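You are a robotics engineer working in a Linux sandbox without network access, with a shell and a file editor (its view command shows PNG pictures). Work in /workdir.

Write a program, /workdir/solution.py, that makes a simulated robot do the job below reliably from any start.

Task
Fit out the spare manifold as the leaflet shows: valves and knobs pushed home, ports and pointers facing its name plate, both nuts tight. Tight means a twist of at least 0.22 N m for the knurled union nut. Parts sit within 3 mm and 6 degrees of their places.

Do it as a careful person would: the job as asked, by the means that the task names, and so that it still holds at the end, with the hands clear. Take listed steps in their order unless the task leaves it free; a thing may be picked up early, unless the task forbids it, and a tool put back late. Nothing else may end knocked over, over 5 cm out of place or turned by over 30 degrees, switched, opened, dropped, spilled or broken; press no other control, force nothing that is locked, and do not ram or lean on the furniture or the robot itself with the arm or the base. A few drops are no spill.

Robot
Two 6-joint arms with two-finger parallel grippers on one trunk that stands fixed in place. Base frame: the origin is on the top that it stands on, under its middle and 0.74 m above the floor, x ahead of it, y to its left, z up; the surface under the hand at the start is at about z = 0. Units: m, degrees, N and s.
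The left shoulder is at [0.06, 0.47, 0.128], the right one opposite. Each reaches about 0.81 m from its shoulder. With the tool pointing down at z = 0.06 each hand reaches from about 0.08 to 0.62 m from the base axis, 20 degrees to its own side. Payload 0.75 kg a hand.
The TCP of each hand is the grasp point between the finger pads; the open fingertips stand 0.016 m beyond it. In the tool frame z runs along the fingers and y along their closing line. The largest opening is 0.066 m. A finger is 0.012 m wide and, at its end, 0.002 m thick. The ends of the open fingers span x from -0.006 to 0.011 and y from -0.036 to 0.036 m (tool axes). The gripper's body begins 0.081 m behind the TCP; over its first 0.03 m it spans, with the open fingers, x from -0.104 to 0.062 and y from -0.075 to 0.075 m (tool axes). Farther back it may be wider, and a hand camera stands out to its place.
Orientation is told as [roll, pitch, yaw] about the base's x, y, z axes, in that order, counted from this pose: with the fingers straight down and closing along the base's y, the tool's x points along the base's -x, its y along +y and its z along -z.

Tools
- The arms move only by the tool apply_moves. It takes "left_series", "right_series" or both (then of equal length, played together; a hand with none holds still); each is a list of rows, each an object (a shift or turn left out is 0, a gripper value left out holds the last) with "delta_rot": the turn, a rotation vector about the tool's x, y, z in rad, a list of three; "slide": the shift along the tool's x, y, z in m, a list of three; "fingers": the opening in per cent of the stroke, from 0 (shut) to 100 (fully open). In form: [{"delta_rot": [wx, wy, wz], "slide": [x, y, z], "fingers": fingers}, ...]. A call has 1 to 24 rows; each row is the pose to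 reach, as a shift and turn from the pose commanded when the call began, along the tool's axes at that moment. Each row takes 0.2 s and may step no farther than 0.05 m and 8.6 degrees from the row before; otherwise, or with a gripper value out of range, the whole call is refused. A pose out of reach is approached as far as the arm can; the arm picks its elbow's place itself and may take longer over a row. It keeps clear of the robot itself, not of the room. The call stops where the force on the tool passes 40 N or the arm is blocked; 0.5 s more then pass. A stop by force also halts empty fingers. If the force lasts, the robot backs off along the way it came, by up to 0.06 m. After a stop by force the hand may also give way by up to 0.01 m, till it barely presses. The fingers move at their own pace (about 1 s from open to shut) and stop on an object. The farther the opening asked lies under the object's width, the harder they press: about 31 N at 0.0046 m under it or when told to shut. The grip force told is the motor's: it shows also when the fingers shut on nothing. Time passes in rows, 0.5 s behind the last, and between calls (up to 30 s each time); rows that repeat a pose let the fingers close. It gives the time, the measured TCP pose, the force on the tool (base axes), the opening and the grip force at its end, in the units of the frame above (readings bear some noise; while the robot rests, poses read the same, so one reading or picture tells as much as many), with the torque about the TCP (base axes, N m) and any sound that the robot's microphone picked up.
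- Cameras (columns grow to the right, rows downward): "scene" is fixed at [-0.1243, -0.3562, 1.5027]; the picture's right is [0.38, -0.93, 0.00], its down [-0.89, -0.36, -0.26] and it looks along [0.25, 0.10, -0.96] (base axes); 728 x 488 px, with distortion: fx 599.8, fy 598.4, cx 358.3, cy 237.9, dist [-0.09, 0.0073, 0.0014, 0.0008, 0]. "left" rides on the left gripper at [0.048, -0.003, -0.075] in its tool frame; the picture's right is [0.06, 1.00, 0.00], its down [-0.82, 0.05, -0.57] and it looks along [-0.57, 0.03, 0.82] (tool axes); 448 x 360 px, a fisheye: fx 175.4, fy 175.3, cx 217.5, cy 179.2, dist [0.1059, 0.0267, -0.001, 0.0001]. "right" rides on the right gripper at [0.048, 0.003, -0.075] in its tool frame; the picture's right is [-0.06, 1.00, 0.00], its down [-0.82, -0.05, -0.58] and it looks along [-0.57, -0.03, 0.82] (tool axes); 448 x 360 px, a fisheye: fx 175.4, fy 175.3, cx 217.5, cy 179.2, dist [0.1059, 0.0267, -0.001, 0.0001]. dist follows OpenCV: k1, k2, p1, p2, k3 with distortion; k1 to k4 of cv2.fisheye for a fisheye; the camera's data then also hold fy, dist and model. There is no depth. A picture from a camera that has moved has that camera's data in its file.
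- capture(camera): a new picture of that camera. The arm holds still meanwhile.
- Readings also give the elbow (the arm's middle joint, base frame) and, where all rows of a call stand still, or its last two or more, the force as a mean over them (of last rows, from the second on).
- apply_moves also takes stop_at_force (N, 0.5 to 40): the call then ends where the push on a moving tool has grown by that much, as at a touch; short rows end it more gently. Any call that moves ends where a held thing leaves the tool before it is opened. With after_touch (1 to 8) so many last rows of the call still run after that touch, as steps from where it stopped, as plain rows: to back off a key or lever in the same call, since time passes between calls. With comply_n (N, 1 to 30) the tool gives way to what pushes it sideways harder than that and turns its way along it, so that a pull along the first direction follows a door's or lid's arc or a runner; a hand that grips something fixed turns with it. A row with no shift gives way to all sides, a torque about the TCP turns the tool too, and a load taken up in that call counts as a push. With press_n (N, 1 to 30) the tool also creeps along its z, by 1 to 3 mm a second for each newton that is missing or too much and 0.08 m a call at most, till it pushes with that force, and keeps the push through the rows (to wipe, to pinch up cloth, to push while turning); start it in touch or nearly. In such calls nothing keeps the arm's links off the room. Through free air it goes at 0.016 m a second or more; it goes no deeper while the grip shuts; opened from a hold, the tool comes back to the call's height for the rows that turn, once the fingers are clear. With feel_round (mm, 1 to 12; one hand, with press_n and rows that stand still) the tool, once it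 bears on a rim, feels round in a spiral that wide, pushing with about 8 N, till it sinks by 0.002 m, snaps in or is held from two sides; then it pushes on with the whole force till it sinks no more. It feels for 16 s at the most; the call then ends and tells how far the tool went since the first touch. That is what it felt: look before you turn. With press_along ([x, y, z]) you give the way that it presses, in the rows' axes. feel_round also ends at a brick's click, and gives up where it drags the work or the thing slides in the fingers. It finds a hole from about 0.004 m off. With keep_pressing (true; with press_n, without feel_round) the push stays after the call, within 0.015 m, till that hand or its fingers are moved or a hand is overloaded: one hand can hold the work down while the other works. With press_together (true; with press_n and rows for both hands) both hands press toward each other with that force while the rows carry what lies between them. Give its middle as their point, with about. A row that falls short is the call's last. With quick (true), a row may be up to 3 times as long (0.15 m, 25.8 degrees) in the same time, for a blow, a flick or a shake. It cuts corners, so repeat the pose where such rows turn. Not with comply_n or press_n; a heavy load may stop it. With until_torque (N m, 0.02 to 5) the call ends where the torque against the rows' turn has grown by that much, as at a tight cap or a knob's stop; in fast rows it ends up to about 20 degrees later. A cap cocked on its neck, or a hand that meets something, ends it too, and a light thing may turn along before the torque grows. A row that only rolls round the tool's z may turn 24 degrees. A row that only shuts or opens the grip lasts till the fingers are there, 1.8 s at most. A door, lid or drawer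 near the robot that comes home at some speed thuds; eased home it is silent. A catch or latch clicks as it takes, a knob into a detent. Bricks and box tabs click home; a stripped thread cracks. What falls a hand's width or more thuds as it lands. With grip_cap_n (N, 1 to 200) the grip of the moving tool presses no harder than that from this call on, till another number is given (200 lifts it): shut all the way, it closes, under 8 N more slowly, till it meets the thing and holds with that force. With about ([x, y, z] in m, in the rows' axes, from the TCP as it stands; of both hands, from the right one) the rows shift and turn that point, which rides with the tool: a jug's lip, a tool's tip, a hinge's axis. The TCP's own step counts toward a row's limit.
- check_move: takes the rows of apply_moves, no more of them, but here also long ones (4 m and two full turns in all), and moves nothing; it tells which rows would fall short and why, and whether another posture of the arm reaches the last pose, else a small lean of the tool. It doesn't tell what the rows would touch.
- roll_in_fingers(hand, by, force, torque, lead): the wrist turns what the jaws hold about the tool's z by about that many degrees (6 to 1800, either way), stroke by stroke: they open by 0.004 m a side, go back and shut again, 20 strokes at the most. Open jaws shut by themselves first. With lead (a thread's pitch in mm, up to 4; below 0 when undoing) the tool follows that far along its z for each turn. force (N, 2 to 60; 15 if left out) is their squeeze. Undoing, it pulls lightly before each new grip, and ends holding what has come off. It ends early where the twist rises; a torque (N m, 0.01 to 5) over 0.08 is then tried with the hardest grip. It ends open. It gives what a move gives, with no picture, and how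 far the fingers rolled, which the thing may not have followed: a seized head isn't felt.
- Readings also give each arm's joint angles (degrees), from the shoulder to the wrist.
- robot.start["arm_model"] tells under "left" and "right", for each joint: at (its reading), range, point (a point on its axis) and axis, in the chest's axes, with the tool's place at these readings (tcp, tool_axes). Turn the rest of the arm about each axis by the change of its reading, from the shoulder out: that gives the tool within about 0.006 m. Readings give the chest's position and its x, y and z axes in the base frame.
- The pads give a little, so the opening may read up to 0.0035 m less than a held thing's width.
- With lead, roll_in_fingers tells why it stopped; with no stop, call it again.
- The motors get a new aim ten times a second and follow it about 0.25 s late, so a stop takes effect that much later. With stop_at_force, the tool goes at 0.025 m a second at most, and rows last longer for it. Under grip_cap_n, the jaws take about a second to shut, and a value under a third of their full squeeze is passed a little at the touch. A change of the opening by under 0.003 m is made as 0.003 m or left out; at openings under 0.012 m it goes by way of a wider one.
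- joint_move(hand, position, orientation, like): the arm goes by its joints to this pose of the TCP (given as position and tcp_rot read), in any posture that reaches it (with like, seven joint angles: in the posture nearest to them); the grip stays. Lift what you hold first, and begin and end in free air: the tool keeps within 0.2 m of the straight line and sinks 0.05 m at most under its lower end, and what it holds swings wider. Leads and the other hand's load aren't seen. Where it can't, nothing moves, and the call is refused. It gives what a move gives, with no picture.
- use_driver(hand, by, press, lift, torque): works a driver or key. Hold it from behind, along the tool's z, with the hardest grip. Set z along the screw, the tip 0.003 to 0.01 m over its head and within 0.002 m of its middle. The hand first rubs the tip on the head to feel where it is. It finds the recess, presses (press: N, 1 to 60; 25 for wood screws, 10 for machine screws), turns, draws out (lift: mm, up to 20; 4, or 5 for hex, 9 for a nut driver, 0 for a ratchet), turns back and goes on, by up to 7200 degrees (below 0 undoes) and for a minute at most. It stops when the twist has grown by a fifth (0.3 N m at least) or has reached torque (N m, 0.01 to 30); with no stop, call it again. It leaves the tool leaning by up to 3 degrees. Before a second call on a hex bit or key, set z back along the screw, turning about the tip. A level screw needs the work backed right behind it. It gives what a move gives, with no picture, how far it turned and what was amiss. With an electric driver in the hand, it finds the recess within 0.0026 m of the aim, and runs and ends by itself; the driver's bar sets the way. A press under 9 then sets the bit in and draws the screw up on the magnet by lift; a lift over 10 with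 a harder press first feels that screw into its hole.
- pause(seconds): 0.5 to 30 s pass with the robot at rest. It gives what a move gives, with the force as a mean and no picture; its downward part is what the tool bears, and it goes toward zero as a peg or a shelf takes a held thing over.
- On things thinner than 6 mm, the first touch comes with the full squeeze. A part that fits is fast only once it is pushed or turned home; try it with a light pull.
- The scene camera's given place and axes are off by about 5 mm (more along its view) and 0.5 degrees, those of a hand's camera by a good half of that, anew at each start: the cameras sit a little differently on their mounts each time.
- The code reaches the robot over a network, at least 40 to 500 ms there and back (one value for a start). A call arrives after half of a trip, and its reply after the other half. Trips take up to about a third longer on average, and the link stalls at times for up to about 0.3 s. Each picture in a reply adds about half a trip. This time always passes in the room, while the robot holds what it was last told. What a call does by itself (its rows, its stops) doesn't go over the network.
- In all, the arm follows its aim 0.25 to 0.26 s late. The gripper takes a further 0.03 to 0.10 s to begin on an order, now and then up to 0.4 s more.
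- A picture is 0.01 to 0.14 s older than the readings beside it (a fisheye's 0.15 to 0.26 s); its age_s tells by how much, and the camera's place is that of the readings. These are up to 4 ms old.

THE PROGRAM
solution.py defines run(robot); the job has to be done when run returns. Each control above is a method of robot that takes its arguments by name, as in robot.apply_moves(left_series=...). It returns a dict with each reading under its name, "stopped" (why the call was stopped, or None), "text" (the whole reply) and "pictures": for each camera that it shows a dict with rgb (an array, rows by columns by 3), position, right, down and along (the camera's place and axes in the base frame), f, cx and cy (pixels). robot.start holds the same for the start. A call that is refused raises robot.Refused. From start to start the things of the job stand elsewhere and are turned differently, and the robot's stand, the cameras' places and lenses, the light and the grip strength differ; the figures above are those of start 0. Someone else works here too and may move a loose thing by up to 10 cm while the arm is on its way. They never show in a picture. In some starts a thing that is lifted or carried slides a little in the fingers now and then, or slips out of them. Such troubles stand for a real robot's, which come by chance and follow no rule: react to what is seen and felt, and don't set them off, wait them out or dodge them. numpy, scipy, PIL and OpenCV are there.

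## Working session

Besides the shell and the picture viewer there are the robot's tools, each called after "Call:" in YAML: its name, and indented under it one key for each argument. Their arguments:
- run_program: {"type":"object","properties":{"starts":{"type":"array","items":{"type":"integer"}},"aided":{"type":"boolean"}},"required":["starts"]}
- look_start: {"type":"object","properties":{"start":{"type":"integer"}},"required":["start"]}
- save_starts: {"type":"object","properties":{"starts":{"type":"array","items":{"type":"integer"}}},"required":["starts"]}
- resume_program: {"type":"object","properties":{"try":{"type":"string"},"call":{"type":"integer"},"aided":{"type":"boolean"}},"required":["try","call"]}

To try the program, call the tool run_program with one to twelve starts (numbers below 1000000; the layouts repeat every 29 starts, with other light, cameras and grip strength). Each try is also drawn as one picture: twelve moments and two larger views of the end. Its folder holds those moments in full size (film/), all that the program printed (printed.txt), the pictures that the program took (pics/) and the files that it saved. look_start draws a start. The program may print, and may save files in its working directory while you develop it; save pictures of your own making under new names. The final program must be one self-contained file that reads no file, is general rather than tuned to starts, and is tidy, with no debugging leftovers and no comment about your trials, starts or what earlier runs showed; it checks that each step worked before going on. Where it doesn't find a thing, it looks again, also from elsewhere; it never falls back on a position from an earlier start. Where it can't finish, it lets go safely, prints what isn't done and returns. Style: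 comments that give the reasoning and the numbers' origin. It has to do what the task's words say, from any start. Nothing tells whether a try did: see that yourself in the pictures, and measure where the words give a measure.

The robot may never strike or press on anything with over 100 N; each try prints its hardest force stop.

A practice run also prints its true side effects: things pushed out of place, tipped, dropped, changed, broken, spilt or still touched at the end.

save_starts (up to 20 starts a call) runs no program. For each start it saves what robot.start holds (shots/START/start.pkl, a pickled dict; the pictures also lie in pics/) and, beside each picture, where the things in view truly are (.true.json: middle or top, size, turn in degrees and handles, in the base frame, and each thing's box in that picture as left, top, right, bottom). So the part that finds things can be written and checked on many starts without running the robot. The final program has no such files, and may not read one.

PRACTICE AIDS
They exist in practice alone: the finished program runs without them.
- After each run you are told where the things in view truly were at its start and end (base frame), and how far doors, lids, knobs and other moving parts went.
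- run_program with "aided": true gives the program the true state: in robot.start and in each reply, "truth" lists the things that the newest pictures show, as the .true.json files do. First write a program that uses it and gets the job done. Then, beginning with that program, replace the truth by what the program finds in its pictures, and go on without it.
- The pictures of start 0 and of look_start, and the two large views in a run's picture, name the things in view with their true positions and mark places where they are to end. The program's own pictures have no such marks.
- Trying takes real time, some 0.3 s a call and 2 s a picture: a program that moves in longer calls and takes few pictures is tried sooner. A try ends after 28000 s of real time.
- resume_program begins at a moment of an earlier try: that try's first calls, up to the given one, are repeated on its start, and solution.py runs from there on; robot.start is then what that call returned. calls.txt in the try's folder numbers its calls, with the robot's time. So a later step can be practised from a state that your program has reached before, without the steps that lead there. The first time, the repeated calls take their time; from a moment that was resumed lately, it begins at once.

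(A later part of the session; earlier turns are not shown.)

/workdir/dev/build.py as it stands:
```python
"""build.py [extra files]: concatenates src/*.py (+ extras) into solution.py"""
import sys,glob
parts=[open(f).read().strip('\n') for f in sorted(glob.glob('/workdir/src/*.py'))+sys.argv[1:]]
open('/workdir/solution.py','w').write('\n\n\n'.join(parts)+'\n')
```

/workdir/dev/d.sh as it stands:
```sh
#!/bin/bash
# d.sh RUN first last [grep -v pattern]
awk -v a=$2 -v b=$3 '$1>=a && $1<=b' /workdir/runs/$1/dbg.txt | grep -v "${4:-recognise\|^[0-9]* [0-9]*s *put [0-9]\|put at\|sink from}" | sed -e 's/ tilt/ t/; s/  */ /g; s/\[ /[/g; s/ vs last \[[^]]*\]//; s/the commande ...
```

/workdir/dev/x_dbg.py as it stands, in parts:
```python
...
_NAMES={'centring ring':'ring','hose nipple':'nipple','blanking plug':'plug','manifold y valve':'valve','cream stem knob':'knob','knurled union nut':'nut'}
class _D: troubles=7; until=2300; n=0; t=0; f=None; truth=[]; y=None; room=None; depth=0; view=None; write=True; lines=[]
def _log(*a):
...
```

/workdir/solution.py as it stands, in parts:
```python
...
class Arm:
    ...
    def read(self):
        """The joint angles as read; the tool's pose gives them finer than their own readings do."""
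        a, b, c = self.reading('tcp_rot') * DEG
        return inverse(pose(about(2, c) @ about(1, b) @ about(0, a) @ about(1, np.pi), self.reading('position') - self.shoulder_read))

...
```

```bash
cd /workdir && cat src/f_room.py src/i_plan.py
```

```text
# ---------------------------------------------------------------------------------------------
# The room: what stands where, ways through it, and places to look from.
# ---------------------------------------------------------------------------------------------

class Trouble(Exception):
    """A step did not work out; the job goes on from what can then be seen."""


# Where a hand may go first, and come from last, on its way: outward from the shoulder, to its left, and up.
# The low ones bring a load out from under the side ports of the fitted valves.
DETOURS = [(0, 0, 0.04), (-0.01, 0, 0.08), (-0.03, 0, 0.13), (-0.07, 0, 0.18), (-0.13, 0, 0.22), (0.08, 0, 0.15), (-0.1, 0, 0.08),
           *((out, side * way, up) for out, side, up in ((-0.06, 0.13, 0.17), (0.03, 0.13, 0.17), (0, 0.08, 0.03), (-0.06, 0.06, 0.02))
             for way in (-1, 1))]


def raised(q, detour):
    """The joint angles with the hand so displaced, as far as their ranges allow."""
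    return np.clip(inverse(shift(*about(2, q[0]) @ detour) @ forward(q)), LOWEST, HIGHEST)


def as_load(part):
    return None if part is None else np.c_[part.skin, np.full(len(part.skin), MM)]


# Directions for the tool to look in: every 45 degrees about its z, at slants up to 54 degrees.
OUTLOOKS = np.array([yaw(towards) @ pitch(np.pi - slant * DEG) @ yaw(spin)
                     for slant in (0, 18, 36, 54) for towards in np.arange(12 if slant else 1) * 30 * DEG
                     for spin in np.arange(8) * 45 * DEG])
SIGHT = unit(np.array([-0.2, 0, 1]))           # in tool axes, a line from the camera that passes clear of the fingertips


class Room:
    """Both arms and all that stands on the bench. One arm works at a time, while the other is parked."""

    def __init__(self, robot):
        self.link = Link(robot)
        self.arms = [Arm(self.link, name) for name in ('left', 'right')]
        self.fixed, self.parts = [], []          # the manifold, the scenery and the robot's stand; the job's parts
        self.working = None                      # the arm that isn't parked
        self.fallen = None                       # a part that has slipped out, where it was last held
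        self.searches = 0                        # how often the bench has been gone over for what is missing now
        self.random = np.random.default_rng(0)

    def things(self, *without):
        return [thing for thing in self.fixed + self.parts if thing not in without]

    def other(self, arm):
        return self.arms[arm is self.arms[0]]

    def park(self, arm):
        self.travel(arm, inverse(PARKED))
        self.working = None

    def route(self, arm, goal, width):
        """Joint angles to go through to the goal: straight there, or with either end raised first."""
        things = self.things() + [self.other(arm).body(with_hand=True)]
        load = as_load(arm.load)
        ends = np.array([arm.q, goal])
        places, room = forward(ends)[:, :3, 3], arm.room_at(ends, width, things, load)

        @functools.cache
        def spare(a, b):
            """The least that a leg leaves beyond the 12 mm wanted; near its ends less will do."""
            q = between(np.array(a), np.array(b), 0.012, 4 * DEG)
            away = norm(forward(q)[:, None, :3, 3] - places)
            wanted = np.minimum((room - 0.3 * abs(room) - MM + 0.15 * away).min(1), 0.012)
            return (arm.room_at(q, width, things, load) - wanted).min()

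        starts, goals = ([tuple(q)] + [tuple(raised(q, detour)) for detour in DETOURS] for q in ends)
        ways = [(starts[0], a, b, goals[0]) for a in starts for b in goals]
        ways.sort(key=lambda way: (abs(np.diff(way, axis=0)) @ [0.3, 1, 1, 0.1, 0.1, 0.05]).sum())
        for least in (0, -0.006):
            for way in ways:
                if all(spare(way[i], way[i + 1]) >= least for i in (0, 2, 1)):
                    return [np.array(q) for before, q in zip(way, way[1:]) if q != before]
        raise Trouble(f'the {arm.name} arm finds no way')

    def travel(self, arm, goal, width=None, rest=0):
        """Take the arm to these joint angles; each leg is a call of its own, so that no corner is cut."""
        if self.working not in (None, arm):
            self.park(self.working)
        self.working = arm
        width = None if arm.load else width
        legs = self.route(arm, goal, max(arm.width, width or 0))
        for q in legs:
            if arm.swing_to(q, width=width, rest=rest if q is legs[-1] else 0):
                raise Trouble(f'the {arm.name} arm was stopped on its way')

    def viewpoint(self, arm, point, distance, unlike=(), slant=0.0):
        """Joint angles for a free sight of the point, near that slant and from another side than the views in unlike."""
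        sights = OUTLOOKS[:, :3, :3] @ SIGHT
        eyes = point - distance * sights
        tools = pose(p=eyes) @ OUTLOOKS @ shift(*-arm.mount[:3, 3])
        q = arm.solve(tools)
        cost = strain(q) + 2 * abs(angle_between(sights, -EZ) - slant) + 0.25 * abs(q - arm.q).max(1)
        cost[tools[:, 2, 3] < 0.07] = np.inf     # stay above all that may lie there unseen
        for view in unlike:
            cost += 3 * ramp(angle_between(sights, point - view.eye), 40 * DEG, 10 * DEG)
        things = self.things() + [self.other(arm).body(with_hand=True)] * (self.working in (None, arm))
        # What lies at the point itself doesn't count as hiding it.
        screens = [thing for thing in self.things() if thing.kind != 'unexplored' and norm(thing.middle - point) > 0.02]
        order = np.argsort(cost)[:min(np.isfinite(cost).sum(), 96)]
        for some in np.array_split(order, len(order) // 12 + 1):
            for i in some[arm.room_at(q[some], FULL_OPENING, things, as_load(arm.load)) > 0.012]:
                if not hidden(screens, eyes[i], point[None] - 0.02 * sights[i], 4 * MM)[0]:
                    return q[i], cost[i]
        return None, np.inf

    def look(self, arm):
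        """A picture from the hand; where the manifold shows in it, that corrects the arm's calibration."""
        view = arm.look()
        view.arms.append(self.other(arm).body(with_hand=True))
        others = self.parts + ([arm.load.at(arm.tool @ arm.load.pose)] if arm.load else [])
        if len(Edges(view, MANIFOLD, others, gap=7.0).points) < 30:
            return view
        # Till it is calibrated, the camera may be off by 6 degrees, or 20 px.
        tries = sweep([view], MANIFOLD, view.pose, spread_of(8, 3.5))[:3] if len(arm.sightings) < 4 else [MANIFOLD]
        seen = best_of(fit([view], guess, known_to(20, 6), (6, 3, 2), others) for guess in tries)
        if seen.share > 0.45:
            arm.calibrate(view, seen)
            arm.local = inv(fit([view], MANIFOLD, known_to(0.8, 0.25, inv(view.pose)), (3, 2), others).pose)
            view.pose = arm.local @ view.pose
        return view

    def look_at(self, point, distance, arms=None, unlike=(), slant=0.0):
        """A picture of the point from whichever of the arms has the best sight of it; None if none has any."""
        options = [(arm, *self.viewpoint(arm, point, distance, unlike, slant)) for arm in arms or self.arms]
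        arm, q, _ = min(options, key=lambda option: option[2] + 0.7 * (option[0] is not self.working))
        if q is None:
            return None
        self.travel(arm, q, FULL_OPENING, rest=1)
        return self.look(arm)
# ---------------------------------------------------------------------------------------------
# Planning: which hand takes a part, by which grasp, and where it sets it down.
# ---------------------------------------------------------------------------------------------

BACK, LIFT = 0.055, 0.05                       # the hand comes and goes along its z; a part is lifted straight up
NARROW, WIDE = 8 * MM, 16 * MM                 # how much wider than the part the fingers open
# The round bands by which a part can be held, in mm: place along its axis (or another), width, how
# far the fingertips reach past that axis; and a cost for those that hold it less well.
BANDS = {'ring': [(0, 26, 3.5, 0), (0, 26, 2.5, 0.8)], 'nut': [(15, 40, 8, 0), (17, 40, 4, 1), (10, 40, 4, 1)],
         'plug': [(25, 13.9, 8, 0), (25, 13.9, 4.5, 0.6), (33, 13.9, 4.5, 1.2)],
         'nipple': [(25, 13.4, 8, 0), (25, 13.4, 4.5, 0.6), (32, 13, 4.5, 1.2)],
         'valve': [(14, 30, 8, 0), (7, 30, 7, 0.6), (14, 30, 3.5, 1), (70, 30, 7, 0.8), (44, 28, 7, 1.5, SIDE_PORT)],
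         'knob': [(7, 28.8, 5.5, 0), (7, 28.8, 3.5, 1), (-12, 9.5, 4.5, 1.5)]}
GRASP = np.dtype([('pose', float, (4, 4)), ('band', float, (4, 4)), ('width', float), ('cost', float)])
TURNS = np.arange(-165, 181, 15) * DEG


def grasp_table(poses, width, band=np.eye(4), cost=0.0):
    """Grasps as records: the tool's and the band's poses in the part's axes, the band's width, and the cost."""
    table = np.zeros(len(poses), GRASP)
    table['pose'], table['band'], table['width'], table['cost'] = poses, band, width, cost
    return table


@functools.cache
def grasps_of(kind):
    """The fingers close across a band, from any side and at any lean to its axis, wherever they clear the part itself."""
    side, lean = (a.ravel() for a in np.meshgrid(TURNS, TURNS))
    part, tables = [Thing(kind, SHAPES[kind], np.eye(4))], []
    for height, width, reach, cost, *axis in BANDS[kind]:
        band = (axis[0] if axis else np.eye(4)) @ shift(z=height * MM)
        poses = band @ yaw(side) @ pitch(np.pi + lean) @ shift(-PAD_X * MM, 0, (reach - TIP_Z) * MM)
        # A lean above 0 puts the camera on the side of the part's foot, where it sees less of the seat.
        table = grasp_table(poses, width * MM, band, cost + 0.3 * ramp(abs(lean), 0, np.pi / 2) * (1 + (lean > 0)))
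        for wider, back, least in ((0, 0, -0.3), (NARROW, 0, 2), (NARROW, 12, 2), (NARROW, 24, 2)):
            hand = np.vstack([fingers_at(width * MM + wider), BODY])
            table = table[gaps(placed(table['pose'] @ shift(z=-back * MM), hand), part, bench=False).min(1) > least * MM]
        tables.append(table)
    return np.concatenate(tables)


def hold_costs(arm, poses, grasps, things, lift=LIFT):
    """What it costs to hold a part at each of the poses (rows) by each of the grasps (columns); inf where it can't be."""
    tools = (poses[:, None] @ grasps['pose']).reshape(-1, 4, 4)
    widths = np.tile(grasps['width'], len(poses)) + NARROW
    cost = np.full(len(tools), np.inf)
    downward = np.flatnonzero(tools[:, 2, 2] < 0.05)
    for some in np.array_split(downward, len(downward) // 400 + 1):
        q = arm.solve(tools[some])
        some, q = some[joint_margin(q) > 0], q[joint_margin(q) > 0]
        some = some[arm.room_at(q, widths[some], things) > 0.3 * MM]
        # The way in along the tool's z, and the way up.
        way = np.concatenate([tools[some, None] @ shift(z=-BACK * np.array([0.07, 0.25, 0.6, 1])),
                              shift(z=lift * np.array([0.4, 1])) @ tools[some, None]], 1)
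        q = arm.solve(way)
        spare = arm.room_at(q, widths[some, None], things).min(1)
        smooth = np.ptp(q, axis=1).max(1) < 40 * DEG
        total = strain(q).max(1) + 4 * ramp(spare, 9 * MM, 0) ** 2 + 0.6 * ramp(tools[some, 2, 2], -1, 0)
        total += 3 * ramp(arm.leeway(q[:, 0]), 15 * MM, 0)
        cost[some] = np.where(smooth & (spare > 0.3 * MM), total, np.inf)
    return cost.reshape(len(poses), len(grasps))


def holds_of(room, part, things):
    """Each arm with the best grasps by which it can take the part, the taking added to their cost."""
    holds = []
    for arm in room.arms:
        grasps = grasps_of(part.kind).copy()
        grasps['cost'] += hold_costs(arm, part.pose[None], grasps, things)[0]
        for R in part.failed:
            alike = np.trace(R.T @ part.pose[:3, :3] @ grasps['pose'][:, :3, :3], axis1=1, axis2=2)
            grasps['cost'] += 2 * ramp(alike, 2, 2.9)                # from 60 down to 18 degrees apart
        grasps = grasps[np.argsort(grasps['cost'])[:150]]
        holds.append((arm, grasps[np.isfinite(grasps['cost'])]))
    return holds


def taking_cost(holds, rank=0):
    """The cost of the best grasp, or of the one that has so many better ones."""
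    return np.sort(np.concatenate([np.full(rank + 1, np.inf), *(grasps['cost'] for _, grasps in holds)]))[rank]


class Goals:
    """Poses at which a part is to be let go, each with a cost. On a seat, it first touches
    higher up by entry, and has gone in far enough when it is no higher than by play."""

    def __init__(self, poses, costs, entry=0.0, play=np.inf):
        self.poses, self.costs, self.entry, self.play = poses, costs, entry, play

    def rate(self, arm, grasps, things, higher=0.0):
        return hold_costs(arm, shift(z=higher) @ self.poses, grasps, things, self.entry + 0.018) + self.costs[:, None] + grasps['cost']


class Plan:
    def __init__(self, cost=np.inf, arm=None, grasp=None, goals=None):
        self.cost, self.arm, self.grasp, self.goals = cost, arm, grasp, goals


def cheapest(plans):
    return min(plans, key=lambda plan: plan.cost, default=Plan())


def direct_plan(room, holds, goals, things):
    """The best way to one of the goals; holds lists the arms, each with the grasps that it could have."""
    plans = []
    for arm, grasps in holds:
        costs = goals.rate(arm, grasps, things).min(0, initial=np.inf)
        if len(costs):
            plans.append(Plan(costs.min() + 0.3 * (arm is not room.working), arm, grasps[costs.argmin()], goals))
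    return cheapest(plans)


def free_places(room, kind, things, count=300):
    """Random places on the bare bench where such a part could be put down; half of them lie where both hands reach."""
    ways = [(rest @ yaw(roll * is_round(kind)), cost) for rest, cost in RESTS[kind] if np.isfinite(cost) for roll in TURNS]
    # As a last resort, a part that has slid is lowered from straight above, as far as it or the fingers allow.
    ways += [(shift(z=gap) @ grounded(arm.load.at(pitch(np.pi) @ arm.load.pose)), 30 + 300 * gap)
             for arm in room.arms if arm.load for gap in (0, 6 * MM, 16 * MM)] * len(TURNS)
    poses, costs = (np.array(column) for column in zip(*(ways[i] for i in room.random.integers(len(ways), size=4 * count))))
    # The bench ends 0.3 m in front of the manifold.
    x, y, turned = room.random.uniform((-0.2, -0.42, -np.pi), (0.2, 0.42, np.pi), (4 * count, 3)).T
    y[::2] = y[::2] / 3 + room.arms[0].base[1, 3]
    poses = shift(x, y) @ yaw(turned) @ poses
    outline = placed(poses, SHAPES[kind].skin[::3, :3]) * (1, 1, 0)
    spare = np.minimum(*(gaps(outline + z * EZ, things, bench=False).min(1) for z in (3 * MM, 30 * MM)))
    free = np.flatnonzero(spare > 10 * MM)[:count]
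    return Goals(poses[free], costs[free] + ramp(spare[free], 20 * MM, 10 * MM))


def staging_plan(room, kind, holds, goals, things):
    """The best way to put a part down so that it can be taken on to the goals, by either hand and a new grasp."""
    places = free_places(room, kind, things)
    there = np.min([places.rate(arm, grasps, things).min(1, initial=np.inf) for arm, grasps in holds], 0)
    shoulder = min((arm.shoulder[:3, 3] for arm in room.arms), key=lambda at: norm(at - goals.poses[0, :3, 3]))
    too_far = 20 * np.maximum(norm(places.poses[:, :3, 3] - shoulder) - 0.52, 0)
    best = np.argsort(there + too_far)[:min(np.isfinite(there).sum(), 40)]
    onward = [15 + too_far[best]]                # where no grasp leads on, it has at least come nearer
    for arm in room.arms:
        take = hold_costs(arm, places.poses[best], grasps_of(kind), things)
        used = np.flatnonzero(np.isfinite(take).any(0))
        onward.append((take[:, used] + goals.rate(arm, grasps_of(kind)[used], things).min(0)).min(1, initial=np.inf))
    # Each further grasp is one more chance of a slip.
    return direct_plan(room, holds, Goals(places.poses[best], places.costs[best] + np.min(onward, 0) + 2), things)


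def plan_for(room, kind, holds, goals, things):
    plan = direct_plan(room, holds, goals, things)
    return plan if plan.cost < 6 else cheapest([plan, staging_plan(room, kind, holds, goals, things)])
```

```bash
cd /workdir && python dev/build.py dev/x_dbg.py && sed -i 's/troubles=7; until=2300/troubles=14; until=2800/' solution.py && python -c "import ast;ast.parse(open('solution.py').read())"
```

```text
(no output)
```

Call:
run_program:
  starts: [105,111,112,114,113,110,109]
  aided: true

```text
start 105: the program ran to its end; ended at 1323 s after 855 calls; force stops 0; side effects: none; picture: runs/027_start105/film.png
truly, at the start (base frame, m): centring ring middle [0.387, 0.035, 0.006], turned 176.0 degrees; hose nipple middle [0.348, 0.343, 0.023], turned 79.0 degrees; centring ring middle [0.091, 0.307, 0.006], turned -94.0 degrees; blanking plug middle [0.465, -0.015, 0.02], turned 29.0 degrees; manifold y valve middle [0.152, -0.326, 0.018], turned -137.0 degrees; cream stem knob middle [0.447, 0.07, 0.012], turned -96.0 degrees; manifold y valve middle [0.458, -0.443, 0.015], turned -113.0 degrees; cream stem knob middle [0.154, 0.017, 0.012], turned -18.0 degrees; manifold y valve middle [0.378, -0.05, 0.015], turned 144.0 degrees; cream stem knob middle [0.383, 0.094, 0.013], turned -87.0 degrees; manifold y valve middle [0.388, -0.175, 0.015], turned 15.0 degrees; cream stem knob middle [0.545, 0.167, 0.013], turned 3.0 degrees; knurled union nut middle [0.593, 0.27, 0.013], turned 120.0 degrees; knurled union nut middle [0.164, 0.126, 0.013], turned 164.0 degrees; fittings board middle [0.335, 0.27, 0.015], turned -90.0 degrees; valve board middle [0.283, -0.328, 0.011], turned -88.0 degrees
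truly, at the end (base frame, m): hose nipple middle [0.28, 0.142, 0.114], turned -56.0 degrees; blanking plug middle [0.28, -0.182, 0.114], turned 28.0 degrees; manifold y valve middle [0.261, -0.116, 0.105], turned -90.0 degrees; cream stem knob middle [0.274, 0.012, 0.143], turned -89.0 degrees; manifold y valve middle [0.261, -0.052, 0.105], turned -90.0 degrees; cream stem knob middle [0.274, 0.076, 0.143], turned -90.0 degrees; manifold y valve middle [0.261, 0.012, 0.105], turned -90.0 degrees; cream stem knob middle [0.274, -0.053, 0.143], turned -90.0 degrees; manifold y valve middle [0.261, 0.076, 0.105], turned -90.0 degrees; cream stem knob middle [0.274, -0.116, 0.143], turned -91.0 degrees; knurled union nut middle [0.28, 0.142, 0.092], turned -136.0 degrees; knurled union nut middle [0.28, -0.182, 0.092], turned 137.0 degrees; black thumb nut middle [0.285, 0.506, 0.124], turned -90.0 degrees; red clamp bar middle [0.285, 0.55, 0.109], turned -90.0 degrees; black thumb nut middle [0.285, 0.594, 0.124], turned -90.0 degrees; clear trap hood middle [0.285, 0.55, 0.068], turned -90.0 degrees
1 troubles; The manifold is fitted out.; t 1323 cpu 93 s, 293 MB

start 111: the program ran to its end; ended at 1321 s after 826 calls; force stops 0; side effects: none; picture: runs/027_start111/film.png
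truly, at the start (base frame, m): centring ring middle [0.422, 0.161, 0.006], turned 158.0 degrees; hose nipple middle [0.199, 0.114, 0.02], turned -75.0 degrees; centring ring middle [0.146, 0.227, 0.006], turned 42.0 degrees; blanking plug middle [0.551, 0.262, 0.02], turned 178.0 degrees; manifold y valve middle [0.397, -0.237, 0.019], turned 92.0 degrees; cream stem knob middle [0.361, 0.009, 0.012], turned -15.0 degrees; manifold y valve middle [0.455, -0.333, 0.018], turned -14.0 degrees; cream stem knob middle [0.364, 0.104, 0.012], turned 147.0 degrees; manifold y valve middle [0.355, -0.46, 0.015], turned 90.0 degrees; cream stem knob middle [0.484, 0.323, 0.012], turned 69.0 degrees; manifold y valve middle [0.4, -0.075, 0.015], turned -178.0 degrees; cream stem knob middle [0.439, 0.017, 0.012], turned -92.0 degrees; knurled union nut middle [0.082, 0.17, 0.013], turned -109.0 degrees; knurled union nut middle [0.231, 0.189, 0.016], turned 172.0 degrees; fittings board middle [0.335, 0.27, 0.015], turned -90.0 degrees; leaflet middle [0.619, -0.02, 0.133], turned -90.0 degrees
truly, at the end (base frame, m): hose nipple middle [0.28, 0.143, 0.114], turned -120.0 degrees; blanking plug middle [0.28, -0.182, 0.114], turned 59.0 degrees; manifold y valve middle [0.261, -0.117, 0.105], turned -88.0 degrees; cream stem knob middle [0.274, -0.116, 0.143], turned -91.0 degrees; manifold y valve middle [0.261, 0.076, 0.105], turned -91.0 degrees; cream stem knob middle [0.274, 0.012, 0.143], turned -90.0 degrees; manifold y valve middle [0.261, -0.052, 0.105], turned -90.0 degrees; cream stem knob middle [0.274, 0.076, 0.143], turned -89.0 degrees; manifold y valve middle [0.261, 0.012, 0.105], turned -91.0 degrees; cream stem knob middle [0.274, -0.052, 0.143],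 turned -90.0 degrees; knurled union nut middle [0.28, -0.182, 0.092], turned 14.0 degrees; knurled union nut middle [0.28, 0.142, 0.092], turned 170.0 degrees; black thumb nut middle [0.285, 0.506, 0.124], turned -90.0 degrees; red clamp bar middle [0.285, 0.55, 0.109], turned -90.0 degrees; black thumb nut middle [0.285, 0.594, 0.124], turned -90.0 degrees; clear trap hood middle [0.285, 0.55, 0.068], turned -90.0 degrees
2 troubles; The manifold is fitted out.; t 1321 cpu 90 s, 300 MB

start 112: the program ran to its end; ended at 779 s after 487 calls; force stops 0; side effects: none; picture: runs/027_start112/film.png
truly, at the start (base frame, m): centring ring middle [0.223, -0.022, 0.012], turned -157.0 degrees; hose nipple middle [0.378, -0.26, 0.02], turned -35.0 degrees; centring ring middle [0.382, -0.2, 0.006], turned 18.0 degrees; blanking plug middle [0.161, -0.316, 0.02], turned -90.0 degrees; manifold y valve middle [0.081, -0.665, 0.015], turned 128.0 degrees; cream stem knob middle [0.3, -0.097, 0.012], turned 12.0 degrees; manifold y valve middle [0.426, -0.57, 0.018], turned 115.0 degrees; cream stem knob middle [0.189, -0.23, 0.012], turned -15.0 degrees; manifold y valve middle [0.43, -0.443, 0.015], turned -92.0 degrees; cream stem knob middle [0.411, 0.112, 0.012], turned -25.0 degrees; manifold y valve middle [0.498, -0.752, 0.019], turned -84.0 degrees; cream stem knob middle [0.437, -0.171, 0.013], turned 123.0 degrees; knurled union nut middle [0.143, 0.051, 0.013], turned -24.0 degrees; knurled union nut middle [0.061, -0.103, 0.013], turned 86.0 degrees; black thumb nut middle [0.285, 0.294, 0.124], turned -90.0 degrees; red clamp bar middle [0.285, 0.25, 0.109], turned -90.0 degrees
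truly, at the end (base frame, m): hose nipple middle [0.279, -0.16, 0.11], turned -16.0 degrees; centring ring middle [0.28, -0.482, 0.092], turned 18.0 degrees; manifold y valve middle [0.081, -0.665, 0.015], turned 128.0 degrees; cream stem knob middle [0.3, -0.097, 0.012], turned 12.0 degrees; manifold y valve middle [0.426, -0.57, 0.018], turned 115.0 degrees; cream stem knob middle [0.189, -0.23, 0.012], turned -15.0 degrees; manifold y valve middle [0.43, -0.443, 0.015], turned -92.0 degrees; cream stem knob middle [0.411, 0.112, 0.012], turned -25.0 degrees; manifold y valve middle [0.498, -0.752, 0.019], turned -84.0 degrees; cream stem knob middle [0.437, -0.171, 0.013], turned 123.0 degrees; knurled union nut middle [0.143, 0.051, 0.013], turned -24.0 degrees; knurled union nut middle [0.061, -0.103, 0.013], turned 86.0 degrees; fittings board middle [0.335, -0.03, 0.015], turned -90.0 degrees; black thumb nut middle [0.285, 0.294, 0.124], turned -90.0 degrees; new cartridge middle [0.275, 0.1, 0.028], turned -90.0 degrees; red clamp bar middle [0.285, 0.25, 0.109], turned -90.0 degrees
lf.robot, name)(**arguments)
                    ~~~~~~~~~~~~~~~~~~~~~~~~~^^^^^^^^^^^^^
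  File "solution.py", line 2263, in f
    if len(_said)>=_D.troubles or _D.t>_D.until: raise SystemError('capped')
                                                 ^^^^^^^^^^^^^^^^^^^^^^^^^^^
SystemError: capped

13 troubles; hose nipple: the hose nipple does not sit right; t 779 cpu 105 s, 296 MB

start 114: the program ran to its end; ended at 1531 s after 815 calls; force stops 0; side effects: none; picture: runs/027_start114/film.png
truly, at the start (base frame, m): centring ring middle [0.366, 0.044, 0.006], turned -47.0 degrees; hose nipple middle [0.371, -0.029, 0.02], turned -22.0 degrees; centring ring middle [0.174, 0.31, 0.006], turned -62.0 degrees; blanking plug middle [0.24, -0.1, 0.026], turned 51.0 degrees; manifold y valve middle [0.162, -0.106, 0.015], turned -10.0 degrees; cream stem knob middle [0.099, 0.091, 0.012], turned -158.0 degrees; manifold y valve middle [0.251, -0.4, 0.021], turned 116.0 degrees; cream stem knob middle [0.557, 0.281, 0.012], turned 175.0 degrees; manifold y valve middle [0.425, -0.137, 0.015], turned 128.0 degrees; cream stem knob middle [0.113, 0.166, 0.012], turned -70.0 degrees; manifold y valve middle [0.395, -0.434, 0.018], turned -51.0 degrees; cream stem knob middle [0.468, -0.013, 0.013], turned 95.0 degrees; knurled union nut middle [0.382, 0.42, 0.013], turned 93.0 degrees; knurled union nut middle [0.129, -0.016, 0.013], turned -168.0 degrees; fittings board middle [0.335, 0.27, 0.015], turned -90.0 degrees; valve board middle [0.289, -0.36, 0.011], turned -85.0 degrees
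truly, at the end (base frame, m): hose nipple middle [0.281, 0.142, 0.114], turned 6.0 degrees; blanking plug middle [0.28, -0.182, 0.114], turned -100.0 degrees; manifold y valve middle [0.261, 0.077, 0.105], turned -91.0 degrees; cream stem knob middle [0.273, 0.013, 0.143], turned -89.0 degrees; manifold y valve middle [0.261, -0.116, 0.105], turned -91.0 degrees; cream stem knob middle [0.274, -0.116, 0.143], turned -90.0 degrees; manifold y valve middle [0.261, 0.012, 0.105], turned -90.0 degrees; cream stem knob middle [0.273, 0.076, 0.143], turned -91.0 degrees; manifold y valve middle [0.261, -0.052, 0.105], turned -90.0 degrees; cream stem knob middle [0.274, -0.053, 0.143], turned -89.0 degrees; knurled union nut middle [0.28, 0.142, 0.092], turned -101.0 degrees; knurled union nut middle [0.28, -0.182, 0.092], turned 168.0 degrees; black thumb nut middle [0.285, 0.506, 0.124], turned -90.0 degrees; red clamp bar middle [0.285, 0.55, 0.109], turned -90.0 degrees; black thumb nut middle [0.285, 0.594, 0.124], turned -90.0 degrees; clear trap hood middle [0.285, 0.55, 0.068], turned -90.0 degrees
3 troubles; The manifold is fitted out.; t 1531 cpu 94 s, 305 MB

start 113: the program ran to its end; ended at 1512 s after 926 calls; force stops 0; side effects: none; picture: runs/027_start113/film.png
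truly, at the start (base frame, m): centring ring middle [0.297, 0.305, 0.012], turned 149.0 degrees; hose nipple middle [0.52, 0.283, 0.02], turned 88.0 degrees; centring ring middle [0.389, 0.373, 0.006], turned 46.0 degrees; blanking plug middle [0.189, 0.148, 0.02], turned -168.0 degrees; manifold y valve middle [0.568, -0.326, 0.017], turned 1.0 degrees; cream stem knob middle [0.17, 0.097, 0.012], turned 128.0 degrees; manifold y valve middle [0.415, -0.182, 0.015], turned 168.0 degrees; cream stem knob middle [0.411, 0.073, 0.012], turned 111.0 degrees; manifold y valve middle [0.425, -0.047, 0.015], turned -163.0 degrees; cream stem knob middle [0.269, 0.244, 0.018], turned -108.0 degrees; manifold y valve middle [0.509, -0.409, 0.021], turned -148.0 degrees; cream stem knob middle [0.35, 0.063, 0.012], turned -25.0 degrees; knurled union nut middle [0.427, 0.162, 0.013], turned 126.0 degrees; knurled union nut middle [0.331, -0.072, 0.017], turned 162.0 degrees; leaflet middle [0.608, 0.002, 0.133], turned -92.0 degrees; fittings board middle [0.335, 0.27, 0.015], turned -90.0 degrees
truly, at the end (base frame, m): hose nipple middle [0.28, 0.142, 0.114], turned 102.0 degrees; blanking plug middle [0.28, -0.183, 0.114], turned 175.0 degrees; manifold y valve middle [0.261, -0.052, 0.105], turned -89.0 degrees; cream stem knob middle [0.274, -0.116, 0.143], turned -91.0 degrees; manifold y valve middle [0.261, 0.012, 0.105], turned -90.0 degrees; cream stem knob middle [0.274, 0.011, 0.143], turned -90.0 degrees; manifold y valve middle [0.261, -0.115, 0.105], turned -92.0 degrees; cream stem knob middle [0.273, 0.076, 0.143], turned -91.0 degrees; manifold y valve middle [0.261, 0.076, 0.105], turned -90.0 degrees; cream stem knob middle [0.274, -0.052, 0.143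], turned -89.0 degrees; knurled union nut middle [0.28, 0.142, 0.092], turned 82.0 degrees; knurled union nut middle [0.28, -0.182, 0.092], turned -126.0 degrees; black thumb nut middle [0.285, 0.506, 0.124], turned -90.0 degrees; red clamp bar middle [0.285, 0.55, 0.109], turned -90.0 degrees; clear trap hood middle [0.285, 0.55, 0.068], turned -90.0 degrees; new cartridge middle [0.275, 0.4, 0.028], turned -90.0 degrees
1 troubles; The manifold is fitted out.; t 1512 cpu 91 s, 314 MB

start 110: the program ran to its end; ended at 1370 s after 809 calls; force stops 0; side effects: none; picture: runs/027_start110/film.png
truly, at the start (base frame, m): centring ring middle [0.091, 0.165, 0.006], turned -157.0 degrees; hose nipple middle [0.609, 0.183, 0.02], turned -131.0 degrees; centring ring middle [0.123, 0.068, 0.006], turned 53.0 degrees; blanking plug middle [0.478, 0.082, 0.02], turned -28.0 degrees; manifold y valve middle [0.412, -0.253, 0.015], turned -92.0 degrees; cream stem knob middle [0.202, 0.153, 0.02], turned -146.0 degrees; manifold y valve middle [0.255, -0.492, 0.02], turned -13.0 degrees; cream stem knob middle [0.505, 0.226, 0.012], turned -156.0 degrees; manifold y valve middle [0.425, -0.13, 0.015], turned -27.0 degrees; cream stem knob middle [0.415, -0.022, 0.012], turned -177.0 degrees; manifold y valve middle [0.31, -0.354, 0.02], turned 148.0 degrees; cream stem knob middle [0.367, 0.093, 0.012], turned -36.0 degrees; knurled union nut middle [0.147, 0.347, 0.013], turned -174.0 degrees; knurled union nut middle [0.416, 0.051, 0.013], turned 9.0 degrees; fittings board middle [0.333, 0.226, 0.015], turned -90.0 degrees; new cartridge middle [0.275, 0.35, 0.028], turned -90.0 degrees
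truly, at the end (base frame, m): hose nipple middle [0.28, 0.093, 0.114], turned 162.0 degrees; blanking plug middle [0.28, -0.232, 0.114], turned -164.0 degrees; manifold y valve middle [0.261, -0.102, 0.105], turned -90.0 degrees; cream stem knob middle [0.274, -0.102, 0.143], turned -89.0 degrees; manifold y valve middle [0.261, -0.166, 0.105], turned -91.0 degrees; cream stem knob middle [0.274, 0.026, 0.143], turned -90.0 degrees; manifold y valve middle [0.261, 0.026, 0.105], turned -90.0 degrees; cream stem knob middle [0.274, -0.038, 0.143], turned -91.0 degrees; manifold y valve middle [0.261, -0.038, 0.105], turned -91.0 degrees; cream stem knob middle [0.274, -0.166, 0.143], turned -92.0 degrees; knurled union nut middle [0.28, 0.092, 0.092], turned 126.0 degrees; knurled union nut middle [0.28, -0.232, 0.092], turned -19.0 degrees; black thumb nut middle [0.285, 0.456, 0.124], turned -90.0 degrees; black thumb nut middle [0.285, 0.544, 0.124], turned -90.0 degrees; red clamp bar middle [0.285, 0.5, 0.109], turned -90.0 degrees; clear trap hood middle [0.285, 0.5, 0.068], turned -90.0 degrees
0 troubles; The manifold is fitted out.; t 1370 cpu 90 s, 326 MB

start 109: the program ran to its end; ended at 1349 s after 842 calls; force stops 0; side effects: none; picture: runs/027_start109/film.png
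truly, at the start (base frame, m): centring ring middle [0.076, 0.243, 0.006], turned 81.0 degrees; hose nipple middle [0.378, 0.064, 0.02], turned 16.0 degrees; centring ring middle [0.333, -0.004, 0.007], turned -84.0 degrees; blanking plug middle [0.187, -0.06, 0.02], turned 86.0 degrees; manifold y valve middle [0.319, -0.2, 0.045], turned -159.0 degrees; cream stem knob middle [0.154, 0.131, 0.012], turned -147.0 degrees; manifold y valve middle [0.334, -0.568, 0.015], turned -12.0 degrees; cream stem knob middle [0.289, 0.104, 0.012], turned 1.0 degrees; manifold y valve middle [0.396, -0.363, 0.021], turned 167.0 degrees; cream stem knob middle [0.349, 0.328, 0.012], turned 62.0 degrees; manifold y valve middle [0.192, -0.193, 0.015], turned -98.0 degrees; cream stem knob middle [0.36, -0.079, 0.012], turned 151.0 degrees; knurled union nut middle [0.149, 0.055, 0.013], turned 31.0 degrees; knurled union nut middle [0.469, -0.022, 0.013], turned -31.0 degrees; fittings board middle [0.335, 0.17, 0.015], turned -90.0 degrees; new cartridge middle [0.275, 0.3, 0.028], turned -90.0 degrees
truly, at the end (base frame, m): hose nipple middle [0.279, 0.042, 0.114], turned 180.0 degrees; blanking plug middle [0.28, -0.282, 0.114], turned -169.0 degrees; manifold y valve middle [0.261, -0.024, 0.105], turned -90.0 degrees; cream stem knob middle [0.274, -0.216, 0.143], turned -90.0 degrees; manifold y valve middle [0.261, -0.153, 0.105], turned -88.0 degrees; cream stem knob middle [0.274, -0.152, 0.143], turned -91.0 degrees; manifold y valve middle [0.261, -0.216, 0.105], turned -90.0 degrees; cream stem knob middle [0.274, -0.024, 0.143], turned -90.0 degrees; manifold y valve middle [0.261, -0.088, 0.105], turned -90.0 degrees; cream stem knob middle [0.274, -0.088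, 0.143], turned -90.0 degrees; knurled union nut middle [0.28, 0.042, 0.092], turned 17.0 degrees; knurled union nut middle [0.28, -0.282, 0.092], turned -45.0 degrees; black thumb nut middle [0.285, 0.494, 0.124], turned -90.0 degrees; black thumb nut middle [0.285, 0.406, 0.124], turned -90.0 degrees; red clamp bar middle [0.285, 0.45, 0.109], turned -90.0 degrees; clear trap hood middle [0.285, 0.45, 0.068], turned -90.0 degrees
1 troubles; The manifold is fitted out.; t 1349 cpu 108 s, 308 MB
```

```bash
cd /workdir; for r in runs/027_*; do echo $r; grep -E "PRINT|STOPPED|LOSE|put aside|search again" $r/dbg.txt | grep -v "sank and\|torque grew" | cut -c1-220; done; W=220 dev/d.sh runs/027_start112 30 200 2>/dev/null | head -90 || cat dev/d.sh
```

```text
runs/027_start105
752 1182s PRINT knob 3: the knob 3 did not go home
855 1323s PRINT The manifold is fitted out.
runs/027_start109
140 236s   LOSE plug[-94.   59.4  19.8] tilt1 hd0 s1.47(e0.78) err[ 87.  -36.6  -0.2] tt0 ty87
148 248s PRINT blanking plug: a plug was not where it had been seen
842 1349s PRINT The manifold is fitted out.
runs/027_start110
809 1370s PRINT The manifold is fitted out.
runs/027_start111
67 138s PRINT left centring ring: the fingers did not close on the ring as planned
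97 179s  LOSE ring[-134.6  247.2    6.9] tilt0 hd-0 s1.23(e0.75) err[-37.6 -87.8   0.9] tt0 ty42
105 189s PRINT right centring ring: a ring was not where it had been seen
826 1321s PRINT The manifold is fitted out.
runs/027_start112
60 128s   LOSE ring[-57.2 299.1  12.8] tilt1 hd0 s1.47(e0.77) err[-38.2  36.1   0.8] tt0 ty-157
66 138s PRINT left centring ring: a ring was not where it had been seen
134 243s  LOSE nipple[  0.  162.1 113.2] tilt0 hd-30 s1.22(e0.58) err[-65.   41.1 102.2] tt101 ty-79
134 243s PRINT hose nipple: a nipple was not where it had been seen
134 243s == search again
223 381s PRINT hose nipple: the hose nipple does not sit right
246 416s PRINT hose nipple: the hose nipple does not sit right
270 450s PRINT hose nipple: the hose nipple does not sit right
293 487s PRINT hose nipple: the hose nipple does not sit right
315 520s PRINT hose nipple: the hose nipple does not sit right
341 562s PRINT hose nipple: the hose nipple does not sit right
363 591s PRINT hose nipple: the hose nipple does not sit right
386 623s PRINT hose nipple: the hose nipple does not sit right
409 658s PRINT hose nipple: the hose nipple does not sit right
436 700s PRINT hose nipple: the hose nipple does not sit right
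460 740s PRINT hose nipple: the hose nipple does not sit right
487 779s PRINT hose nipple: the hose nipple does not sit right
runs/027_start113
393 707s  LOSE valve[145.3 -27.5  15.9] tilt91 hd-163 s1.31(e0.74) err[-40.7 -55.5   0.9] tt90 ty-155
400 721s PRINT valve 2: a valve was not where it had been seen
926 1512s PRINT The manifold is fitted out.
runs/027_start114
103 208s  LOSE nipple[91.4 -8.6 19.3] tilt1 hd0 s1.35(e0.64) err[-93.6  30.4  -0.7] tt0 ty-22
109 218s PRINT hose nipple: a nipple was not where it had been seen
600 1173s PRINT knob 1: the knob 1 did not go home
677 1305s PRINT knob 3: the knob sits in the fingers so that it cannot be set down there
677 1305s == put aside
815 1531s PRINT The manifold is fitted out.
```

```bash
cd /workdir && cat dev/d.sh; awk '$1>=58 && $1<=250' runs/027_start112/dbg.txt | cut -c1-230 | head -90
```

```text
#!/bin/bash
# d.sh RUN first last [grep -v pattern]
awk -v a=$2 -v b=$3 '$1>=a && $1<=b' /workdir/runs/$1/dbg.txt | grep -v "${4:-recognise\|^[0-9]* [0-9]*s *put [0-9]\|put at\|sink from}" | sed -e 's/ tilt/ t/; s/  */ /g; s/\[ /[/g; s/ vs last \[[^]]*\]//; s/the commanded pose is now the measured one//; s/ [0-9]*s / /' | cut -c1-${W:-150}
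58 122s  recognise ring[-57.2 299.1  12.8] tilt1 hd0 s1.69(e0.79) err[-0.2  1.1  0.8] tt0 ty-157
58 122s  take right ring[-57.2 299.1  12.8] tilt1 hd0 s1.47(e0.77) err[-0.2  1.1  0.8] tt0 ty-157 band [0. 0. 0.] lean 0 cost 0.5 toolz [ 0.  0. -1.]
60 128s   LOSE ring[-57.2 299.1  12.8] tilt1 hd0 s1.47(e0.77) err[-38.2  36.1   0.8] tt0 ty-157
66 138s   recognise ring[-18.9 263.4  13.8] tilt0 hd0 s1.57(e0.78) err[0.1 0.4 1.8] tt0 ty-157
66 138s   search done; missing [] cpu 34
66 138s PRINT left centring ring: a ring was not where it had been seen
66 138s == bring left centring ring
68 146s  recognise ring[-18.9 263.3  11.9] tilt0 hd-0 s1.81(e0.82) err[ 0.1  0.3 -0.1] tt0 ty-157
68 146s  take right ring[-18.9 263.3  11.9] tilt0 hd-0 s1.57(e0.78) err[ 0.1  0.3 -0.1] tt0 ty-157 band [0. 0. 0.] lean 0 cost 0.7 toolz [ 0.  0. -1.]
71 155s   last look ring[-18.9 264.1  12.5] tilt1 hd-0 s1.71(e0.79) err[0.1 1.1 0.5] tt0 ty-157
73 158s   closed in [ 0.1  0.9  0.4 -0.3 -0.  -0. ] q [  63.1   28.8   88.2   -0.3   63.8 -101.2]
76 161s   held w24.4 vs plan [ 0.2 -0.  -2.3  0.7 -0.6  0. ] vs last [ 0.1  1.3 -0.1  0.5 -0.6 -0. ] ring[-18.9 263.   63.2] tilt1 hd0 s1.55(e0.77) err[0.1 1.  0.2] tt1 ty-158
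76 161s  put 24
80 171s   held w24.4 vs plan [ 0.2 -0.  -2.3  0.7 -0.6  0. ] vs last [0. 0. 0. 0. 0. 0.] ring[ -1.3 161.4 109.2] tilt0 hd120 s1.20(e0.57) err[-0.3  0.4  1.2] tt1 ty-38
82 173s   held w24.4 vs plan [ 0.2 -0.  -2.3  0.7 -0.6  0. ] vs last [0. 0. 0. 0. 0. 0.] ring[ -1.1 161.5 100.9] tilt0 hd120 s1.33(e0.64) err[-0.1 -0.5  0.9] tt1 ty-38
84 175s   sink from [-0.1  0.1  5.3] q [ 52.8   7.8 102.9  -0.   68.4 128.6]
85 176s   sunk [-1.1  0.7  1.3] F [ 1.8  2.7 15.4] w24.4
90 183s  examine left centring ring z91.6 xy [0.6 0.2] ring[  0.6 162.3  91.6] tilt1 hd-180 s1.46(e0.72) err[ 0.6  0.3 -0.4] tt0 ty-43 2
90 183s == bring right centring ring
92 186s  recognise ring[102.4 119.8   6.5] tilt1 hd-0 s1.72(e0.85) err[ 0.4 -0.2  0.5] tt0 ty18
92 186s  take right ring[102.4 119.8   6.5] tilt1 hd-0 s1.28(e0.77) err[ 0.4 -0.2  0.5] tt0 ty18 band [0. 0. 0.] lean 0 cost 0.3 toolz [ 0.  0. -1.]
94 190s   last look ring[102.2 119.7   7. ] tilt1 hd-0 s1.79(e0.87) err[ 0.2 -0.3  1. ] tt0 ty18
96 193s   closed in [ 0.7 -0.2  0.1 -0.1  0.2 -0.1] q [38.6 23.1 99.1 -0.6 57.2 24.6]
99 197s   held w24.6 vs plan [-0.7 -0.1 -0.8 -0.4  0.9 -0.3] vs last [ 0.1 -0.5 -0.4 -0.3  1.  -0. ] ring[102.2 119.7  57.8] tilt0 hd-0 s1.62(e0.76) err[-0.8 -0.3  0.8] tt1 ty17
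99 197s  put 24
101 200s   held w24.6 vs plan [-0.7 -0.1 -0.8 -0.4  0.9 -0.3] vs last [0. 0. 0. 0. 0. 0.] ring[   0.8 -160.8  110. ] tilt0 hd0 s1.56(e0.75) err[-0.2  0.2  1. ] tt1 ty17
103 202s   held w24.6 vs plan [-0.7 -0.1 -0.8 -0.4  0.9 -0.3] vs last [0. 0. 0. 0. 0. 0.] ring[  -0.6 -161.7  100.3] tilt0 hd0 s1.63(e0.78) err[-0.6  0.3  1.3] tt1 ty17
104 203s   sink from [-0.1 -0.2  4.9] q [ -3.7 -20.3 133.4  -0.   66.1 -17.9]
105 204s   sunk [-0.4  0.2 -0.6] F [ 0.3 -1.2  6. ] w24.6
110 211s  examine right centring ring z91.9 xy [0.1 0. ] ring[   0.1 -162.1   91.9] tilt2 hd180 s1.36(e0.69) err[ 0.1 -0.1 -0.1] tt0 ty18 2
110 211s == bring hose nipple
112 213s  recognise nipple[98.7 58.9 19.5] tilt1 hd0 s1.37(e0.67) err[ 0.7 -1.1 -0.5] tt0 ty-35
112 213s  take right nipple[98.7 58.9 19.5] tilt1 hd0 s1.22(e0.58) err[ 0.7 -1.1 -0.5] tt0 ty-35 band [ 0.  0. 25.] lean 0 cost 0.0 toolz [ 0. -0. -1.]
114 219s   last look nipple[98.7 60.1 20.1] tilt1 hd0 s1.23(e0.62) err[0.7 0.1 0.1] tt0 ty-35
116 222s   closed in [ 1.   0.7  0.3 -0.1  0.1  0. ] q [ 32.1  15.4 108.6   0.6  55.  -27.6]
119 225s   held w12.4 vs plan [-2.  -0.1  0.5  0.4  1.8  0.1] vs last [-0.8  0.3  1.7  0.3  2.   0. ] nipple[98.9 60.5 69.5] tilt1 hd0 s0.85(e0.50) err[ 0.9  0.5 -1.5] tt0 ty-35
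119 225s  put 24
122 229s   held w12.4 vs plan [-2.  -0.1  0.5  0.4  1.8  0.1] vs last [0. 0. 0. 0. 0. 0.] nipple[ -0.9 161.  130.4] tilt0 hd-30 s0.70(e0.54) err[ 1.1  1.  -1.6] tt0 ty-65
124 230s   held w12.4 vs plan [-2.  -0.1  0.5  0.4  1.8  0.1] vs last [0. 0. 0. 0. 0. 0.] nipple[ -0.3 161.8 122.1] tilt0 hd-30 s0.69(e0.53) err[ 0.7  0.8 -0.9] tt1 ty-65
125 232s   sink from [-0.5 -0.5  7.1] q [53.2  6.5 99.8 -0.4 72.1 23.8]
126 233s   sunk [ 0.  -0.2 -0.8] F [1.8 1.4 7.2] w12.4
134 243s  LOSE nipple[  0.  162.1 113.2] tilt0 hd-30 s1.22(e0.58) err[-65.   41.1 102.2] tt101 ty-79
134 243s  search done; missing ['nipple'] cpu 49
134 243s  examine hose nipple z89.3 xy [ 2.9 -3.1] nipple[ 11.8 152.2 105.9] tilt34 hd-171 s0.59(e0.29) err[-53.2  31.2  94.9] tt101 ty-79 3
134 243s PRINT hose nipple: a nipple was not where it had been seen
134 243s == search again
175 300s  recognise nipple[ 65.8 119.9   9.9] tilt102 hd-23 s1.09(e0.51) err[ 0.8 -1.1 -1.1] tt101 ty-79
175 300s  search done; missing [] cpu 51
175 300s == bring hose nipple
177 305s  recognise nipple[ 65.4 119.7  10.5] tilt101 hd-24 s1.30(e0.60) err[ 0.4 -1.3 -0.5] tt101 ty-79
177 305s  take right nipple[ 65.4 119.7  10.5] tilt101 hd-24 s1.09(e0.51) err[ 0.4 -1.3 -0.5] tt101 ty-79 band [ 0.  0. 25.] lean 105 cost 1.0 toolz [-0.1  0.  -1. ]
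182 322s   last look nipple[ 65.4 120.6  11.2] tilt98 hd-24 s1.06(e0.52) err[ 0.4 -0.4  0.2] tt101 ty-79
184 325s   closed in [-0.7  0.9  0.1 -0.3 -0.  -0.2] q [  40.1   19.7  104.5    7.1   59.4 -119.5]
187 328s   held w12.4 vs plan [ 1.5 -0.  -0.4  0.2  3.5 -0.1] vs last [ 0.9  0.8  1.6 -0.1  3.4 -0.2] nipple[ 65.5 119.5  60.3] tilt102 hd-24 s1.11(e0.70) err[-0.5  0.5 -0.7] tt102 ty-72
187 328s  STAGE
191 337s   held w12.4 vs plan [ 1.7  0.  -0.1  0.3  0.7  0.5] vs last [ 0.2  0.   0.3  0.2 -2.8  0.5] nipple[ -61.6 -412.    22.9] tilt98 hd112 s0.98(e0.59) err[ 0.4 -1.  -0.1] tt98 ty50
192 339s   sink from [-0.3  0.6  4. ] q [-58.2   3.7 127.5  -0.9  44.2  11.1]
193 340s   sunk [-0.6  1.2 -1.1] F [ 0.7 -2.1  4.5] w12.4
195 343s == bring hose nipple
197 345s  recognise nipple[ -62.2 -409.9   10.2] tilt104 hd96 s1.00(e0.48) err[-0.2  1.1 -0.8] tt101 ty54
199 348s  recognise nipple[ -62.1 -411.     9.1] tilt103 hd112 s1.08(e0.50) err[-0.1  0.  -1.9] tt101 ty54
199 348s  take right nipple[ -62.1 -411.     9.1] tilt103 hd112 s1.09(e0.51) err[-0.1  0.  -1.9] tt101 ty54 band [ 0.  0. 25.] lean 90 cost 1.3 toolz [-0.1  0.2 -1. ]
201 350s   last look nipple[ -61.7 -411.5    9.5] tilt101 hd112 s1.35(e0.62) err[ 0.3 -0.5 -1.5] tt101 ty54
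203 353s   closed in [ 1.  -0.   0.4  0.2  0.4 -0.3] q [-59.6  13.6 115.8   1.8  62.4   7.2]
206 356s   held w12.4 vs plan [-1.4  0.1 -1.2  0.   0.1  0.2] vs last [-0.   0.5  0.4 -0.   0.4  0.2] nipple[ -61.8 -411.8   59.9] tilt102 hd112 s1.31(e0.73) err[ 0.2 -0.8 -1.1] tt102 ty59
206 356s  put 24
210 365s   held w12.4 vs plan [-1.4  0.1 -1.2  0.   0.1  0.2] vs last [0. 0. 0. 0. 0. 0.] nipple[  0.1 160.8 129.2] tilt0 hd0 s1.30(e0.71) err[ 0.1 -0.2  0.2] tt0 ty16
213 368s   held w12.4 vs plan [-1.4  0.1 -1.2  0.   0.1  0.2] vs last [0. 0. 0. 0. 0. 0.] nipple[  0.4 161.8 122.7] tilt0 hd-0 s1.30(e0.71) err[ 0.4 -0.2  0.7] tt0 ty15
214 369s   sink from [ 0.4 -1.1  7.7] q [ 86.2  20.3 129.4 -92.7  88.4 149.4]
215 371s   sunk [-0.2  0.2 -1.7] F [ 1.6 -8.3  3.8] w12.4
223 381s  examine hose nipple z90.1 xy [-0.9  0.2] nipple[ -0.9 162.5 110.1] tilt0 hd180 s1.35(e0.64) err[ 0.1 -0.5  0.1] tt0 ty15 3
223 381s PRINT hose nipple: the hose nipple does not sit right
223 381s == bring hose nipple
225 384s  recognise nipple[ -0.7 162.6 110.3] tilt0 hd-180 s1.02(e0.53) err[ 0.3 -0.4  0.3] tt0 ty15
225 384s  take right nipple[ -0.7 162.6 110.3] tilt0 hd-180 s1.09(e0.51) err[ 0.3 -0.4  0.3] tt0 ty15 band [ 0.  0. 25.] lean 0 cost 0.0 toolz [ 0. -0. -1.]
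227 391s   last look nipple[ -1.  162.5 110.5] tilt1 hd-180 s1.31(e0.66) err[ 0.  -0.5  0.5] tt0 ty15
229 395s   closed in [ 0.3  0.8  0.  -0.1  0.1  0. ] q [ 53.9   8.2  99.7  -0.5  71.7 -20.3]
232 398s   held w12.6 vs plan [-0.5 -0.1 -0.7 -0.1 -0.1 -0. ] vs last [0. 0. 0. 0. 0. 0.] nipple[ -1.1 162.8 161. ] tilt1 hd180 s0.69(e0.43) err[-0.1 -0.2  0. ] tt0 ty15
232 398s  put 24
234 401s   held w12.6 vs plan [-0.5 -0.1 -0.7 -0.1 -0.1 -0. ] vs last [0. 0. 0. 0. 0. 0.] nipple[ -1.  162.  131.5] tilt0 hd105 s0.66(e0.46) err[0.  0.  0.5] tt1 ty-60
237 404s   held w12.6 vs plan [-0.5 -0.1 -0.7 -0.1 -0.1 -0. ] vs last [0. 0. 0. 0. 0. 0.] nipple[ -0.3 161.8 122.2] tilt0 hd105 s0.70(e0.48) err[-0.3 -0.2  1.2] tt1 ty-60
238 405s   sink from [-0.  -1.   7.4] q [52.5  7.9 98.1  0.3 74.4 53. ]
239 406s   sunk [-0.2 -0.9 -1.2] F [2.2 0.4 4.2] w12.6
246 416s  examine hose nipple z90.4 xy [-0.8 -2. ] nipple[ -0.7 160.3 110.4] tilt1 hd180 s1.10(e0.54) err[0.3 0.3 0.4] tt0 ty-59 3
246 416s PRINT hose nipple: the hose nipple does not sit right
246 416s == bring hose nipple
248 418s  recognise nipple[ -0.7 160.9 109.9] tilt1 hd180 s1.22(e0.62) err[ 0.3  0.9 -0.1] tt0 ty-59
248 418s  take right nipple[ -0.7 160.9 109.9] tilt1 hd180 s1.09(e0.51) err[ 0.3  0.9 -0.1] tt0 ty-59 band [ 0.  0. 25.] lean 0 cost 0.0 toolz [ 0.  0. -1.]
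250 426s   last look nipple[ -0.7 160.3 110. ] tilt2 hd180 s0.86(e0.45) err[0.3 0.3 0. ] tt0 ty-59
```

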